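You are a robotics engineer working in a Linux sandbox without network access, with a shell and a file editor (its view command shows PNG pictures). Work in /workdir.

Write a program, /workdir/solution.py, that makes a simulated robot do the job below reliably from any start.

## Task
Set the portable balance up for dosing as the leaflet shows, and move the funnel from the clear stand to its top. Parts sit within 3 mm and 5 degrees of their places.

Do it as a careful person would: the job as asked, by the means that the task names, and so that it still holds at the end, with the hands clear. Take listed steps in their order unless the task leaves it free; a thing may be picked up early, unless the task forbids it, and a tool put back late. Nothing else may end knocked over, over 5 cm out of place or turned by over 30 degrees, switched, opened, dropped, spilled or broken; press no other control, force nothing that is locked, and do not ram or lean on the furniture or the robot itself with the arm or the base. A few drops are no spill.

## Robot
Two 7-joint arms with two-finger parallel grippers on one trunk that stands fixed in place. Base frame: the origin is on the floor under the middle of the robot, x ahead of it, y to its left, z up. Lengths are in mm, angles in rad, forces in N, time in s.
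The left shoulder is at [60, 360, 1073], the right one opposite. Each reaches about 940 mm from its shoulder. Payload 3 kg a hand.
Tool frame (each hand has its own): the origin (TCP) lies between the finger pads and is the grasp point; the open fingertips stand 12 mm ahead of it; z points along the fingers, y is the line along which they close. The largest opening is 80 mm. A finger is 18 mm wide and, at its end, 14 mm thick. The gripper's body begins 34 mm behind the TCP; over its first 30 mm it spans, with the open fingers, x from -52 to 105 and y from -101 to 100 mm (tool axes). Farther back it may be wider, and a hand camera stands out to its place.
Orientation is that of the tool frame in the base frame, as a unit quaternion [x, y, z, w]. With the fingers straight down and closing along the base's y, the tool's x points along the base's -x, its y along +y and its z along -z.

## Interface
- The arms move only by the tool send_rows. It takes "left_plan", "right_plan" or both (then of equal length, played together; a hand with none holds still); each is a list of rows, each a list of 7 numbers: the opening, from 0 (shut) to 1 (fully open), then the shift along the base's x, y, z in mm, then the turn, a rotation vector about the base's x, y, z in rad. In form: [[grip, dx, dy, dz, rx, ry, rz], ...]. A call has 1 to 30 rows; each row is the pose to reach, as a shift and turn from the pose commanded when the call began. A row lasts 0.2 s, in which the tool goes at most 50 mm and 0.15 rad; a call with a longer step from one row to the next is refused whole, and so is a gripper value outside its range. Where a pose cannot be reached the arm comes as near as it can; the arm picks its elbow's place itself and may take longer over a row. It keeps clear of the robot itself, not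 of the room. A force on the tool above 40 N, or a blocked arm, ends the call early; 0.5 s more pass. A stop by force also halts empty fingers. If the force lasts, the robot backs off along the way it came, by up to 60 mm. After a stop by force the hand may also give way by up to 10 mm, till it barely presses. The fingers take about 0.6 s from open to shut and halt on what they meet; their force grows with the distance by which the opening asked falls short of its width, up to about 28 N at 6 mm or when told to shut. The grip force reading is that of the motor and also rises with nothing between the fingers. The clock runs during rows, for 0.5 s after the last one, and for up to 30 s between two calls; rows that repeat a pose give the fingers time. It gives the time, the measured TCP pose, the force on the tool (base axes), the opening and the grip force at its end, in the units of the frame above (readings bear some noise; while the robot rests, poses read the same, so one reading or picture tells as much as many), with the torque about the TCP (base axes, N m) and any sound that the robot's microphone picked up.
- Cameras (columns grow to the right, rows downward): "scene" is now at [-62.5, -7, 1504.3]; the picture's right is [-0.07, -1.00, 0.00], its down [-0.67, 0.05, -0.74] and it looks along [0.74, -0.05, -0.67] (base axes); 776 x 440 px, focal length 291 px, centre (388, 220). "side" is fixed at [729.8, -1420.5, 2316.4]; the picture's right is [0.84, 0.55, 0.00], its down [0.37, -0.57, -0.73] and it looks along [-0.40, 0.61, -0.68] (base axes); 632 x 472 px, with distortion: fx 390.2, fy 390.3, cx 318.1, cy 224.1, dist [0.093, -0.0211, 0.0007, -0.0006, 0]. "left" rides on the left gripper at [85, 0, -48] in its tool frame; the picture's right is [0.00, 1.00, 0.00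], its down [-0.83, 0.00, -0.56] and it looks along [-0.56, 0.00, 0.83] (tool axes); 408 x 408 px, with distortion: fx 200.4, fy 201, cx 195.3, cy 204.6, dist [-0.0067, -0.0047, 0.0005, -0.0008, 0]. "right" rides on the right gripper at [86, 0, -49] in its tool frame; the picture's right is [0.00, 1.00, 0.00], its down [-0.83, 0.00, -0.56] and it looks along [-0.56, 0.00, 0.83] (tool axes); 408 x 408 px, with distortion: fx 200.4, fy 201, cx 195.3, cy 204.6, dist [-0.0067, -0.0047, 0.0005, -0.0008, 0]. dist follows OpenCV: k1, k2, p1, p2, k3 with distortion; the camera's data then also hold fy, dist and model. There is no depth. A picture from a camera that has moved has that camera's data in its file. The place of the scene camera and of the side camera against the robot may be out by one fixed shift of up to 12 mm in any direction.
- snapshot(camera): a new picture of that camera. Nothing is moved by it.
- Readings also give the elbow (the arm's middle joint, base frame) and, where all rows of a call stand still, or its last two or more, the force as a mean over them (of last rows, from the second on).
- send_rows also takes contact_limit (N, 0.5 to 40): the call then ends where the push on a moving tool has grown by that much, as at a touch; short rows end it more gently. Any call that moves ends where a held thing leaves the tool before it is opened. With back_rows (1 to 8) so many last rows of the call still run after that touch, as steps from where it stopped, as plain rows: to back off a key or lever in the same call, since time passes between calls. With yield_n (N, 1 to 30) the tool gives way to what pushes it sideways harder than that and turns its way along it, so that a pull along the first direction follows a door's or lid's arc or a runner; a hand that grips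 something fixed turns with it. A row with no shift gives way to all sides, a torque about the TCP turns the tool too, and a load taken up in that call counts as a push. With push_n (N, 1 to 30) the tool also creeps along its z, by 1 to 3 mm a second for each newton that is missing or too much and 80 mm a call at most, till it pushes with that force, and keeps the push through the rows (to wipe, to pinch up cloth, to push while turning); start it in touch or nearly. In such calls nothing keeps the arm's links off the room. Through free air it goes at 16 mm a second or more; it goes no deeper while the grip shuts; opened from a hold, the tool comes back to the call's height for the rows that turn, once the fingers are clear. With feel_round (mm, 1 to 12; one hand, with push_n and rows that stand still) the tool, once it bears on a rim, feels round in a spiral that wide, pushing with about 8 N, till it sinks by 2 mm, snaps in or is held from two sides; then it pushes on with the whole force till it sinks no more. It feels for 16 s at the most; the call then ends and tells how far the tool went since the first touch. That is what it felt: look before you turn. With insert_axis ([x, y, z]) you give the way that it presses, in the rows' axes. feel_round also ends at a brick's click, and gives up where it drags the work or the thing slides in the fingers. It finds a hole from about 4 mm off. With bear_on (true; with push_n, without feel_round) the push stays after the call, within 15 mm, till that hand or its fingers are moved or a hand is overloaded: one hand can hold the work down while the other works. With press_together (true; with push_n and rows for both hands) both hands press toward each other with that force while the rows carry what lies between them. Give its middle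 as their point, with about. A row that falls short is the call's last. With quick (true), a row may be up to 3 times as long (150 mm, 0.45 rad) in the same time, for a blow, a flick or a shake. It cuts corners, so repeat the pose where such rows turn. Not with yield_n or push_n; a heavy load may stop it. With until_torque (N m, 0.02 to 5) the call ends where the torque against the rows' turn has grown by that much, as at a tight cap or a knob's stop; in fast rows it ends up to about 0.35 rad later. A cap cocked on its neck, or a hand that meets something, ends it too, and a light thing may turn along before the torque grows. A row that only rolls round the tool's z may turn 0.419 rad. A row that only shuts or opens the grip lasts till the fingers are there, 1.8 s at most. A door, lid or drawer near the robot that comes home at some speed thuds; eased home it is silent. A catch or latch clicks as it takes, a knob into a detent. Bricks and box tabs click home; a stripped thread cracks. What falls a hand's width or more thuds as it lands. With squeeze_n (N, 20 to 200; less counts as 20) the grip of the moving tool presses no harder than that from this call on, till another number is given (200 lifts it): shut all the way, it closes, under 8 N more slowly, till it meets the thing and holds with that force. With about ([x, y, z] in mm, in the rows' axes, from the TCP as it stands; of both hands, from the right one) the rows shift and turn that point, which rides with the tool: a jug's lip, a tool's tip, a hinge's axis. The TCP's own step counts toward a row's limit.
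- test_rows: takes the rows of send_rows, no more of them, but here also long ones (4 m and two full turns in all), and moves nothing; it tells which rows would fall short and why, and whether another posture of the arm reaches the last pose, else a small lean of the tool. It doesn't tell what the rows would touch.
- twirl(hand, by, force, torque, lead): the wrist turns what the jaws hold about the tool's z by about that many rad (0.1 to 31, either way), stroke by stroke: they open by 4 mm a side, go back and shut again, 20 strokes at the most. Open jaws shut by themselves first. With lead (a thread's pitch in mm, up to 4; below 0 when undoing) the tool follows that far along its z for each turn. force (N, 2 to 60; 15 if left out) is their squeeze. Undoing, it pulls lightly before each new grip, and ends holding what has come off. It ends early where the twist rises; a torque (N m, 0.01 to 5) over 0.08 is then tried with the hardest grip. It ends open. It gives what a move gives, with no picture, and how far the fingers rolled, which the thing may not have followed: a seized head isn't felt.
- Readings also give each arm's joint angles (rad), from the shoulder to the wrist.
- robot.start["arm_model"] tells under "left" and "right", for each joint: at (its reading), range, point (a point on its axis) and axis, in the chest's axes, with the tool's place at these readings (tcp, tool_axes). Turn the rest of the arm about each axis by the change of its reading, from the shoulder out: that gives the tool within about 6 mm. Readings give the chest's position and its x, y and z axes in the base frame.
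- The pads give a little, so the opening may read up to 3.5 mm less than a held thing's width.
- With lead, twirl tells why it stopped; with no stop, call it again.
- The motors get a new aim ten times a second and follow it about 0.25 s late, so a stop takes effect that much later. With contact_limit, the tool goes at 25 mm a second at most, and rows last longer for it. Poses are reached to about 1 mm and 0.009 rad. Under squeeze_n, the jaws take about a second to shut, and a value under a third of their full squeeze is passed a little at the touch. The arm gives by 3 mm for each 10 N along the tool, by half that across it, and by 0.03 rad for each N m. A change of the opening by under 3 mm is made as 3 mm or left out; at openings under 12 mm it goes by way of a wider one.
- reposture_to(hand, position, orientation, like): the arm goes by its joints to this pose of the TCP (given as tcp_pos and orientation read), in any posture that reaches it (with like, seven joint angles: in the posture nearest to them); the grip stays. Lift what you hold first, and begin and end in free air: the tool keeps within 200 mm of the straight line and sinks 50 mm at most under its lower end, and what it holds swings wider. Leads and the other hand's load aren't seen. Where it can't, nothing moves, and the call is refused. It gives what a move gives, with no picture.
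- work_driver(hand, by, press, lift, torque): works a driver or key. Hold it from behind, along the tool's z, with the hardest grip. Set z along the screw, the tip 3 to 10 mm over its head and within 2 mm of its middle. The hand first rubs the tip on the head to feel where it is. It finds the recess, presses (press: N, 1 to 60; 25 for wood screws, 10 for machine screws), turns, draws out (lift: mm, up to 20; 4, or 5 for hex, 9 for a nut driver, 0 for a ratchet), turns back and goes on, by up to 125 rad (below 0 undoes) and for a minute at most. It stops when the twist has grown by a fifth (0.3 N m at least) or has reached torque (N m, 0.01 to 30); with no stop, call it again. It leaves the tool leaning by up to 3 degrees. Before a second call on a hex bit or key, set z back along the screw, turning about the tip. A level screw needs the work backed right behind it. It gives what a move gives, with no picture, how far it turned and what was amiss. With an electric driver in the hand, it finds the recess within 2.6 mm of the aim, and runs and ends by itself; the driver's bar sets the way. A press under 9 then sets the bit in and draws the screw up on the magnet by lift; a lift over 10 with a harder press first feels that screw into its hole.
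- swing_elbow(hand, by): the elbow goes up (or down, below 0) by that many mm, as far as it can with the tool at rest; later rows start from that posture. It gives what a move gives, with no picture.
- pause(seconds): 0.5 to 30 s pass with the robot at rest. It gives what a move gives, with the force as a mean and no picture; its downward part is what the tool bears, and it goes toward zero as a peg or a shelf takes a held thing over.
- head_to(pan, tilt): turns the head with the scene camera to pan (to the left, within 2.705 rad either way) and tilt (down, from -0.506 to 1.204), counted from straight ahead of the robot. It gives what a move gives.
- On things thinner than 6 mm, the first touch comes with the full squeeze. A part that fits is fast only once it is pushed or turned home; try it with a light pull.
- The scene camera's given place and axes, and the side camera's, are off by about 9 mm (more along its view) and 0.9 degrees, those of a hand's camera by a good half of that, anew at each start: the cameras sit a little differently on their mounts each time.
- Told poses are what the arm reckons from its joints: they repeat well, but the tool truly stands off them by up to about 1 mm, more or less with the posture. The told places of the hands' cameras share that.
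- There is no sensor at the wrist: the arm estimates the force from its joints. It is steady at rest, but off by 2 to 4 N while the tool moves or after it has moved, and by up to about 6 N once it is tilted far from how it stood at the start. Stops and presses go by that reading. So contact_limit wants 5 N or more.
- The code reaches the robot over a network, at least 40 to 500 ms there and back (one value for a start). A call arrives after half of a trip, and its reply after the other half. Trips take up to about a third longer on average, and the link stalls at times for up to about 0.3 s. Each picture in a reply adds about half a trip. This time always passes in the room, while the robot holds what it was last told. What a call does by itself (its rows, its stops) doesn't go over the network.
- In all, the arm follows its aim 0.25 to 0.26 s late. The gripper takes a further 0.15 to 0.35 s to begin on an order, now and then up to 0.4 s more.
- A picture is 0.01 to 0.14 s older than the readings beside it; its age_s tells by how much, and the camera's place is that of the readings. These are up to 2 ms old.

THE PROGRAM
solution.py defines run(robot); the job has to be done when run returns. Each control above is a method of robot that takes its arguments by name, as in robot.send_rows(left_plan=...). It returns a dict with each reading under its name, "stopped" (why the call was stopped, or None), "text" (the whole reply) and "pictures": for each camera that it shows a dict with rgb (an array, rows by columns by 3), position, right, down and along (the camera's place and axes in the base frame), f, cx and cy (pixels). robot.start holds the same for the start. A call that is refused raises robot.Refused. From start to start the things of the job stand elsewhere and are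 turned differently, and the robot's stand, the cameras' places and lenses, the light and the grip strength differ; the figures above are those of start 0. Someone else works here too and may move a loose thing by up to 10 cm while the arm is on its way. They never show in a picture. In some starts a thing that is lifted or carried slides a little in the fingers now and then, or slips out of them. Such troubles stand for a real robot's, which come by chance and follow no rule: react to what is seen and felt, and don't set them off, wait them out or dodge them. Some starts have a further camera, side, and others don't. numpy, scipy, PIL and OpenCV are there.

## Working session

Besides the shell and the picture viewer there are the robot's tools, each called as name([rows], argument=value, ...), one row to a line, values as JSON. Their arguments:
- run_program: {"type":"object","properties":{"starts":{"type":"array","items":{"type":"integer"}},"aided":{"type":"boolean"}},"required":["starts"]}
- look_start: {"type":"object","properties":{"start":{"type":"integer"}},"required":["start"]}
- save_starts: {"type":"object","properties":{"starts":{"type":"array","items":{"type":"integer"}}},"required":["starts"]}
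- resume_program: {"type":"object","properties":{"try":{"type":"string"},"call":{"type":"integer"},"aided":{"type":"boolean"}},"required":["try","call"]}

Start 0 reads:
time: 0.0
left_tcp_pos: [492.3, 236.4, 1051.3]
left_orientation: [-0.001, 1.0, 0.0, 0.001]
left_ft_force: [0.0, 0.0, 0.0]
left_torque: [0.0, 0.0, 0.0]
left_grip_width: 80.0
left_finger_force: 0.0
left_joint angles: [0.12, -0.274, 0.152, 2.423, 0.049, 0.991, 0.241]
left_elbow: [52.1, 347.9, 1398.9]
right_tcp_pos: [526.0, -272.4, 1023.0]
right_orientation: [0.001, 1.0, 0.0, 0.0]
right_ft_force: [0.0, 0.0, 0.0]
right_torque: [0.0, 0.0, 0.0]
right_grip_width: 80.0
right_finger_force: 0.1
right_joint angles: [0.105, -0.161, 0.08, 2.384, 0.016, 0.916, 0.175]
right_elbow: [90.0, -349.7, 1398.0]
chest position: [-0.0, -0.2, 1072.9]
chest axes: [[1.0, -0.0004, 0.0], [0.0004, 1.0, 0.0], [0.0, 0.0, 1.0]]
head pan, tilt: [-0.07, 0.738]
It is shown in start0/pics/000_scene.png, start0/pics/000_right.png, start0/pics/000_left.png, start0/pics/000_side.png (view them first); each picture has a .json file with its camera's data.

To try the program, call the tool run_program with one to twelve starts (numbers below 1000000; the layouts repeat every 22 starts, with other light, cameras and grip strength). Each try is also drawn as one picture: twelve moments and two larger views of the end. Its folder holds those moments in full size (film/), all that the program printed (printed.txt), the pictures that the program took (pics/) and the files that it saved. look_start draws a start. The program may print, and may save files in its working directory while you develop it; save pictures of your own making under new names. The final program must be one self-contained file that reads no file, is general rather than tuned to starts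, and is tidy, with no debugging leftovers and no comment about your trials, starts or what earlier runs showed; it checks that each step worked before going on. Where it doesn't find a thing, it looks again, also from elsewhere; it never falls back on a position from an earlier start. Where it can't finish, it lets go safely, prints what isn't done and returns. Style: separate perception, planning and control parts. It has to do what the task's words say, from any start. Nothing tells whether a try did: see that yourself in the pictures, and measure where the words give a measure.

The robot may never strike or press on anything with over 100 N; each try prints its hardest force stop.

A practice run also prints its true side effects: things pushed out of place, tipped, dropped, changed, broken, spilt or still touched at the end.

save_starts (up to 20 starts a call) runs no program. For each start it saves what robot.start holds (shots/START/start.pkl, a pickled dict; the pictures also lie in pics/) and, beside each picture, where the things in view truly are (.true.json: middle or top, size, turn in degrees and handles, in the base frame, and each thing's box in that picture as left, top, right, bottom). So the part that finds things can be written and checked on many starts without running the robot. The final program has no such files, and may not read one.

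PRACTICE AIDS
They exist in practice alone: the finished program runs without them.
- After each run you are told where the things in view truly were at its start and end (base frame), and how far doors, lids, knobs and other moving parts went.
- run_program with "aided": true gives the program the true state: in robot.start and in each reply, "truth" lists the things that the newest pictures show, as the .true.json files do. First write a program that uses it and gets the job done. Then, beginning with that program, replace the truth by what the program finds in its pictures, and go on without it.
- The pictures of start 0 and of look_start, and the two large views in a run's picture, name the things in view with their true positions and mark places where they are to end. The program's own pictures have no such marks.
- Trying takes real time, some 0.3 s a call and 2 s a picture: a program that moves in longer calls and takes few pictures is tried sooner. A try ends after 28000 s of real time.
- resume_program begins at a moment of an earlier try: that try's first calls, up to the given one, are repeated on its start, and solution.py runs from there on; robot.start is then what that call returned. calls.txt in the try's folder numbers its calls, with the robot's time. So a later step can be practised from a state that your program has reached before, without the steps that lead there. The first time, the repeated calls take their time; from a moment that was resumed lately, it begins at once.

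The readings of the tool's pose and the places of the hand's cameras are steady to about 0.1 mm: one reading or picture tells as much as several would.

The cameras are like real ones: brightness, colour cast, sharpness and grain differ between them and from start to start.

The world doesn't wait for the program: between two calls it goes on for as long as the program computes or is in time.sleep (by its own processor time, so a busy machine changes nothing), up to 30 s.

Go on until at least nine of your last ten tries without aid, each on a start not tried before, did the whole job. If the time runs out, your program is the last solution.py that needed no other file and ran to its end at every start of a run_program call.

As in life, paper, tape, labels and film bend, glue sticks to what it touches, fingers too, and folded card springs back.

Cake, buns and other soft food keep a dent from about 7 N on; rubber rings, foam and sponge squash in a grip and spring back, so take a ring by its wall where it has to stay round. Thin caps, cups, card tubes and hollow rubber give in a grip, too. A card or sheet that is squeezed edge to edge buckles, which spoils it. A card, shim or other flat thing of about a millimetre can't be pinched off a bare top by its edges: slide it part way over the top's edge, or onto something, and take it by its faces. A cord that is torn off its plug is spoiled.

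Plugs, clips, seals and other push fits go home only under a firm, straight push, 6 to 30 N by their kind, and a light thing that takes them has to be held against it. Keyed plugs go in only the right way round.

```bash
cd /workdir; ls -laR . | head -50; cat start0/pics/*.json
```

```text
.:
total 16
drwxr-xr-x  4 agent agent 4096 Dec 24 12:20 .
drwxr-xr-x 22 root  root  4096 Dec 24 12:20 ..
drwxr-xr-x  2 agent agent 4096 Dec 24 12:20 pics
drwxr-xr-x  3 agent agent 4096 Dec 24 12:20 start0

./pics:
total 8
drwxr-xr-x 2 agent agent 4096 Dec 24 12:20 .
drwxr-xr-x 4 agent agent 4096 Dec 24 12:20 ..

./start0:
total 12
drwxr-xr-x 3 agent agent 4096 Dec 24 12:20 .
drwxr-xr-x 4 agent agent 4096 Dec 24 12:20 ..
drwxr-xr-x 2 agent agent 4096 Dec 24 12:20 pics

./start0/pics:
total 1296
drwxr-xr-x 2 agent agent   4096 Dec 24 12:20 .
drwxr-xr-x 3 agent agent   4096 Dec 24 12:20 ..
-rw-r--r-- 1 agent agent    275 Jan  1  1970 000_left.json
-rw-r--r-- 1 agent agent 234316 Jan  1  1970 000_left.png
-rw-r--r-- 1 agent agent    273 Jan  1  1970 000_right.json
-rw-r--r-- 1 agent agent 250924 Jan  1  1970 000_right.png
-rw-r--r-- 1 agent agent    195 Jan  1  1970 000_scene.json
-rw-r--r-- 1 agent agent 395124 Jan  1  1970 000_scene.png
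-rw-r--r-- 1 agent agent    275 Jan  1  1970 000_side.json
-rw-r--r-- 1 agent agent 412701 Jan  1  1970 000_side.png
{"position": [406.3, 237.2, 1099.0], "right": [0.0007, 1.0, -0.0003], "down": [0.8256, -0.0004, 0.5643], "along": [0.5643, -0.0006, -0.8256], "f": 200.4, "cx": 195.3, "cy": 204.6, "fy": 201.0, "dist": [-0.0067, -0.0047, 0.0005, -0.0008, 0], "model": "radial", "age_s": 0.048}{"position": [441.1, -271.6, 1071.7], "right": [0.0025, 1.0, 0.0001], "down": [0.8265, -0.0021, 0.563], "along": [0.563, -0.0012, -0.8265], "f": 200.4, "cx": 195.3, "cy": 204.6, "fy": 201.0, "dist": [-0.0067, -0.0047, 0.0005, -0.0008, 0], "model": "radial", "age_s": 0.028}{"position": [-62.5, -7.0, 1504.3], "right": [-0.0694, -0.9976, 0.0], "down": [-0.6712, 0.0467, -0.7398], "along": [0.738, -0.0514, -0.6728], "f": 291.2, "cx": 388.0, "cy": 220.0, "age_s": 0.039}{"position": [729.8, -1420.5, 2316.4], "right": [0.8357, 0.5492, 0.0], "down": [0.3749, -0.5705, -0.7308], "along": [-0.4013, 0.6107, -0.6826], "f": 390.2, "cx": 318.1, "cy": 224.1, "fy": 390.3, "dist": [0.093, -0.0211, 0.0007, -0.0006, 0], "model": "radial", "age_s": 0.091}
```

View /workdir/start0/pics/000_scene.png

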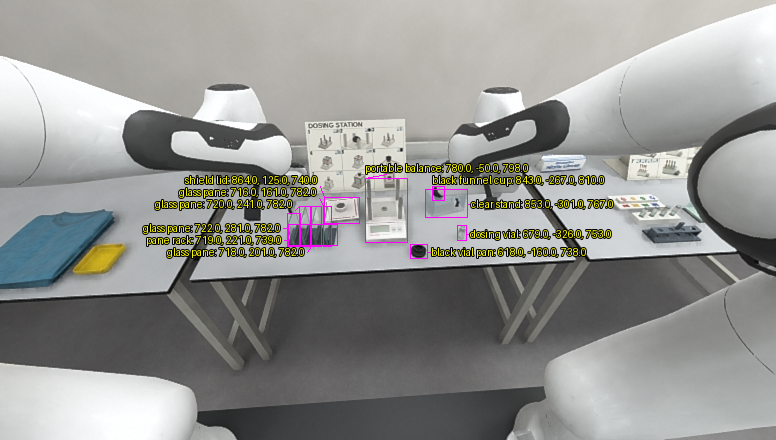

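View /workdir/start0/pics/000_right.png

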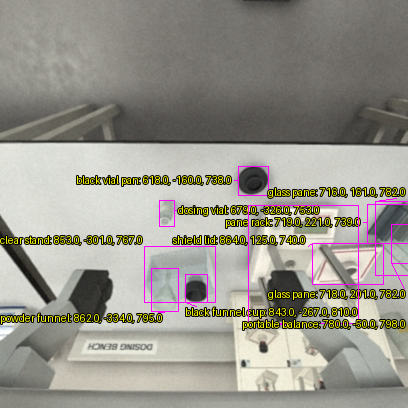

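View /workdir/start0/pics/000_left.png

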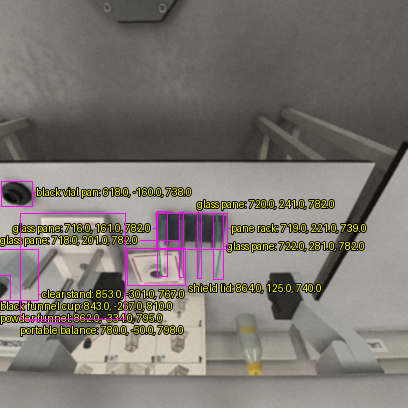

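View /workdir/start0/pics/000_side.png

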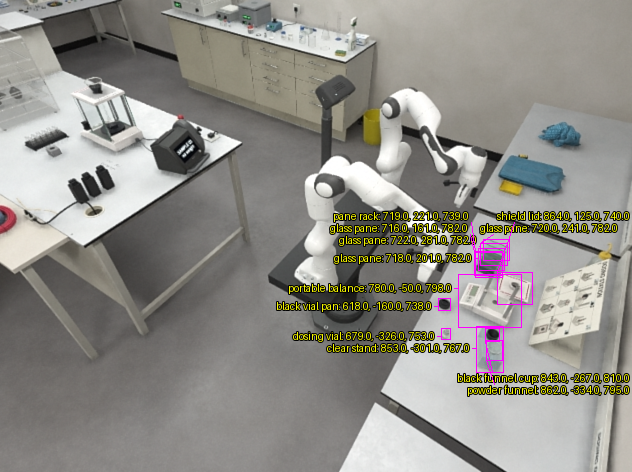

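save_starts(starts=[0,1,2,3,4,5,6,7,8,9,10])

```text
shots/0: start.pkl, pics/000_scene.true.json, pics/000_right.true.json, pics/000_left.true.json, pics/000_side.true.json
shots/1: start.pkl, pics/000_scene.true.json, pics/000_right.true.json, pics/000_left.true.json, pics/000_side.true.json
shots/2: start.pkl, pics/000_scene.true.json, pics/000_right.true.json, pics/000_left.true.json, pics/000_side.true.json
shots/3: start.pkl, pics/000_scene.true.json, pics/000_right.true.json, pics/000_left.true.json, pics/000_side.true.json
shots/4: start.pkl, pics/000_scene.true.json, pics/000_right.true.json, pics/000_left.true.json, pics/000_side.true.json
shots/5: start.pkl, pics/000_scene.true.json, pics/000_right.true.json, pics/000_left.true.json, pics/000_side.true.json
shots/6: start.pkl, pics/000_scene.true.json, pics/000_right.true.json, pics/000_left.true.json, pics/000_side.true.json
shots/7: start.pkl, pics/000_scene.true.json, pics/000_right.true.json, pics/000_left.true.json, pics/000_side.true.json
shots/8: start.pkl, pics/000_scene.true.json, pics/000_right.true.json, pics/000_left.true.json, pics/000_side.true.json
shots/9: start.pkl, pics/000_scene.true.json, pics/000_right.true.json, pics/000_left.true.json, pics/000_side.true.json
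shots/10: start.pkl, pics/000_scene.true.json, pics/000_right.true.json, pics/000_left.true.json, pics/000_side.true.json
```

```bash
cd /workdir; nproc; free -g; python3 -c "import numpy, scipy, cv2, PIL, sys; print(sys.version, numpy.__version__, scipy.__version__, cv2.__version__, PIL.__version__)"; pip list 2>/dev/null | head -60
```

```text
2
               total        used        free      shared  buff/cache   available
Mem:               3           0           3           0           0           3
Swap:              0           0           0
3.13.15 (main, Aug  5 2026, 12:25:43) [GCC 15.3.0] 2.3.5 1.16.1 4.12.0 12.3.0
```

save_starts(starts=[11,12,13,14,15,16,17,18,19,20,21])

```text
shots/11: start.pkl, pics/000_scene.true.json, pics/000_right.true.json, pics/000_left.true.json, pics/000_side.true.json
shots/12: start.pkl, pics/000_scene.true.json, pics/000_right.true.json, pics/000_left.true.json, pics/000_side.true.json
shots/13: start.pkl, pics/000_scene.true.json, pics/000_right.true.json, pics/000_left.true.json, pics/000_side.true.json
shots/14: start.pkl, pics/000_scene.true.json, pics/000_right.true.json, pics/000_left.true.json, pics/000_side.true.json
shots/15: start.pkl, pics/000_scene.true.json, pics/000_right.true.json, pics/000_left.true.json, pics/000_side.true.json
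shots/16: start.pkl, pics/000_scene.true.json, pics/000_right.true.json, pics/000_left.true.json, pics/000_side.true.json
shots/17: start.pkl, pics/000_scene.true.json, pics/000_right.true.json, pics/000_left.true.json, pics/000_side.true.json
shots/18: start.pkl, pics/000_scene.true.json, pics/000_right.true.json, pics/000_left.true.json, pics/000_side.true.json
shots/19: start.pkl, pics/000_scene.true.json, pics/000_right.true.json, pics/000_left.true.json, pics/000_side.true.json
shots/20: start.pkl, pics/000_scene.true.json, pics/000_right.true.json, pics/000_left.true.json, pics/000_side.true.json
shots/21: start.pkl, pics/000_scene.true.json, pics/000_right.true.json, pics/000_left.true.json, pics/000_side.true.json
```

```bash
cd /workdir; ls shots/0 shots/0/pics; cat shots/0/pics/000_scene.true.json; echo; python3 -c "
import pickle
s=pickle.load(open('shots/0/start.pkl','rb'))
for k,v in s.items():
    if k=='pictures':
        for c,p in v.items(): print(c,{a:(b if a!='rgb' else b.shape) for a,b in p.items()})
    else: print(k,':',v)
"
```

```text
shots/0:
pics
start.pkl

shots/0/pics:
000_left.json
000_left.png
000_left.true.json
000_right.json
000_right.png
000_right.true.json
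000_scene.json
000_scene.png
000_scene.true.json
000_side.json
000_side.png
000_side.true.json
{"time_s": 0.0, "things": [{"name": "black vial pan", "centre": [618.0, -160.0, 738.0], "size": [56.0, 56.0, 26.0], "yaw": -79.0, "tilt": 0, "foot_top_z": [725.0, 751.0], "box": [410, 244, 427, 258]}, {"name": "dosing vial", "centre": [679.0, -326.0, 753.0], "size": [25.0, 25.0, 57.0], "yaw": -109.0, "tilt": 0, "foot_top_z": [725.0, 782.0], "box": [457, 225, 466, 240]}, {"name": "glass pane", "centre": [722.0, 281.0, 782.0], "size": [106.0, 3.0, 98.0], "yaw": -3.0, "tilt": 0, "foot_top_z": [733.0, 831.0], "box": [287, 213, 300, 246]}, {"name": "glass pane", "centre": [720.0, 241.0, 782.0], "size": [106.0, 3.0, 98.0], "yaw": -3.0, "tilt": 0, "foot_top_z": [733.0, 831.0], "box": [299, 206, 310, 246]}, {"name": "glass pane", "centre": [718.0, 201.0, 782.0], "size": [106.0, 3.0, 98.0], "yaw": -3.0, "tilt": 0, "foot_top_z": [733.0, 831.0], "box": [311, 206, 321, 246]}, {"name": "glass pane", "centre": [716.0, 161.0, 782.0], "size": [106.0, 3.0, 98.0], "yaw": -3.0, "tilt": 0, "foot_top_z": [733.0, 831.0], "box": [323, 206, 331, 246]}, {"name": "shield lid", "centre": [864.0, 125.0, 740.0], "size": [136.0, 136.0, 30.0], "yaw": -85.0, "tilt": 0, "foot_top_z": [725.0, 755.0], "box": [324, 197, 359, 223]}, {"name": "black funnel cup", "centre": [843.0, -267.0, 810.0], "size": [48.0, 48.0, 42.0], "yaw": -74.0, "tilt": 0, "foot_top_z": [789.0, 831.0], "box": [432, 186, 444, 200]}, {"name": "powder funnel", "centre": [862.0, -334.0, 795.0], "size": [56.0, 56.0, 92.0], "yaw": -74.0, "tilt": 0, "foot_top_z": [749.0, 841.0]}, {"name": "pane rack", "centre": [719.0, 221.0, 739.0], "size": [168.0, 84.0, 28.0], "yaw": -93.0, "tilt": 0, "foot_top_z": [725.0, 753.0], "box": [288, 224, 337, 245]}, {"name":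 "clear stand", "centre": [853.0, -301.0, 767.0], "size": [144.0, 76.0, 84.0], "yaw": -74.0, "tilt": 0, "foot_top_z": [725.0, 809.0], "box": [425, 189, 467, 217]}, {"name": "portable balance", "centre": [780.0, -50.0, 798.0], "size": [152.0, 212.0, 146.0], "yaw": -90.0, "tilt": 0, "foot_top_z": [725.0, 871.0], "box": [365, 178, 407, 242]}]}
stopped : None
text : time: 0.0
left_tcp_pos: [492.3, 236.4, 1051.3]
left_orientation: [-0.001, 1.0, 0.0, 0.001]
left_ft_force: [0.0, 0.0, 0.0]
left_torque: [0.0, 0.0, 0.0]
left_grip_width: 80.0
left_finger_force: 0.0
left_joint angles: [0.12, -0.274, 0.152, 2.423, 0.049, 0.991, 0.241]
left_elbow: [52.1, 347.9, 1398.9]
right_tcp_pos: [526.0, -272.4, 1023.0]
right_orientation: [0.001, 1.0, 0.0, 0.0]
right_ft_force: [0.0, 0.0, 0.0]
right_torque: [0.0, 0.0, 0.0]
right_grip_width: 80.0
right_finger_force: 0.1
right_joint angles: [0.105, -0.161, 0.08, 2.384, 0.016, 0.916, 0.175]
right_elbow: [90.0, -349.7, 1398.0]
chest position: [-0.0, -0.2, 1072.9]
chest axes: [[1.0, -0.0004, 0.0], [0.0004, 1.0, 0.0], [0.0, 0.0, 1.0]]
head pan, tilt: [-0.07, 0.738]
time : 0.0
left_tcp_pos : [492.3, 236.4, 1051.3]
left_orientation : [-0.001, 1.0, 0.0, 0.001]
left_ft_force : [0.0, 0.0, 0.0]
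left_torque : [0.0, 0.0, 0.0]
left_grip_width : 80.0
left_finger_force : 0.0
left_joint angles : [0.12, -0.274, 0.152, 2.423, 0.049, 0.991, 0.241]
left_elbow : [52.1, 347.9, 1398.9]
right_tcp_pos : [526.0, -272.4, 1023.0]
right_orientation : [0.001, 1.0, 0.0, 0.0]
right_ft_force : [0.0, 0.0, 0.0]
right_torque : [0.0, 0.0, 0.0]
right_grip_width : 80.0
right_finger_force : 0.1
right_joint angles : [0.105, -0.161, 0.08, 2.384, 0.016, 0.916, 0.175]
right_elbow : [90.0, -349.7, 1398.0]
chest position : [-0.0, -0.2, 1072.9]
chest axes : [[1.0, -0.0004, 0.0], [0.0004, 1.0, 0.0], [0.0, 0.0, 1.0]]
head pan, tilt : [-0.07, 0.738]
scene {'position': array([ -62.5,   -7. , 1504.3]), 'right': array([-0.0694, -0.9976,  0.    ]), 'down': array([-0.6712,  0.0467, -0.7398]), 'along': array([ 0.738 , -0.0514, -0.6728]), 'f': 291.2, 'cx': 388.0, 'cy': 220.0, 'age_s': 0.039, 'rgb': (440, 776, 3)}
right {'position': array([ 441.1, -271.6, 1071.7]), 'right': array([2.5e-03, 1.0e+00, 1.0e-04]), 'down': array([ 0.8265, -0.0021,  0.563 ]), 'along': array([ 0.563 , -0.0012, -0.8265]), 'f': 200.4, 'cx': 195.3, 'cy': 204.6, 'fy': 201.0, 'dist': array([-0.0067, -0.0047,  0.0005, -0.0008,  0.    ]), 'model': 'radial', 'age_s': 0.028, 'rgb': (408, 408, 3)}
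left {'position': array([ 406.3,  237.2, 1099. ]), 'right': array([ 7.e-04,  1.e+00, -3.e-04]), 'down': array([ 8.256e-01, -4.000e-04,  5.643e-01]), 'along': array([ 5.643e-01, -6.000e-04, -8.256e-01]), 'f': 200.4, 'cx': 195.3, 'cy': 204.6, 'fy': 201.0, 'dist': array([-0.0067, -0.0047,  0.0005, -0.0008,  0.    ]), 'model': 'radial', 'age_s': 0.048, 'rgb': (408, 408, 3)}
side {'position': array([  729.8, -1420.5,  2316.4]), 'right': array([0.8357, 0.5492, 0.    ]), 'down': array([ 0.3749, -0.5705, -0.7308]), 'along': array([-0.4013,  0.6107, -0.6826]), 'f': 390.2, 'cx': 318.1, 'cy': 224.1, 'fy': 390.3, 'dist': array([ 0.093 , -0.0211,  0.0007, -0.0006,  0.    ]), 'model': 'radial', 'age_s': 0.091, 'rgb': (472, 632, 3)}
arm_model : {'left': {'at': [0.12008, -0.27454, 0.15202, 2.42164, 0.04869, 0.99047, 0.24138], 'range': [[-2.86234, 2.86234], [-1.72788, 1.72788], [-2.86234, 2.86234], [0.10472, 3.03687], [-2.86234, 2.86234], [-0.57596, 3.12414], [-3.64774, 2.07694]], 'point': [[60.0, 360.0, 0.0], [60.0, 360.0, 0.0], [-25.1, 370.3, 304.2], [51.4, 348.5, 326.3], [406.5, 257.5, 185.2], [406.5, 257.5, 185.2], [492.1, 236.6, 78.3]], 'axis': [[0.0, 0.0, -1.0], [0.1198, 0.9928, 0.0], [0.2692, -0.0325, -0.9626], [0.2632, 0.9639, 0.0411], [-0.8132, 0.1987, 0.5471], [0.2376, 0.9714, 0.0004], [-0.0015, 0.0, 1.0]], 'slides': [False, False, False, False, False, False, False], 'tcp': [492.3, 236.6, -21.7], 'tool_axes': [[-1.0, -0.0014, -0.0015], [-0.0014, 1.0, 0.0], [0.0015, 0.0, -1.0]]}, 'right': {'at': [0.10472, -0.16022, 0.08046, 2.38429, 0.01641, 0.917, 0.17471], 'range': [[-2.86234, 2.86234], [-1.72788, 1.72788], [-2.86234, 2.86234], [0.10472, 3.03687], [-2.86234, 2.86234], [-0.57596, 3.12414], [-3.64774, 2.07694]], 'point': [[60.0, -360.0, 0.0], [60.0, -360.0, 0.0], [9.9, -365.3, 312.0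], [89.9, -350.2, 325.1], [439.3, -287.3, 157.1], [439.3, -287.3, 157.1], [526.0, -272.0, 50.1]], 'axis': [[0.0, 0.0, 1.0], [-0.1046, 0.9945, 0.0], [-0.1587, -0.0167, 0.9872], [-0.1831, 0.983, -0.0128], [0.7818, 0.1377, -0.6081], [-0.1733, 0.9849, 0.0002], [0.0001, 0.0002, -1.0]], 'slides': [False, False, False, False, False, False, False], 'tcp': [526.0, -272.0, -49.9], 'tool_axes': [[-1.0, 0.0005, -0.0001], [0.0005, 1.0, 0.0002], [0.0001, 0.0002, -1.0]]}}
```

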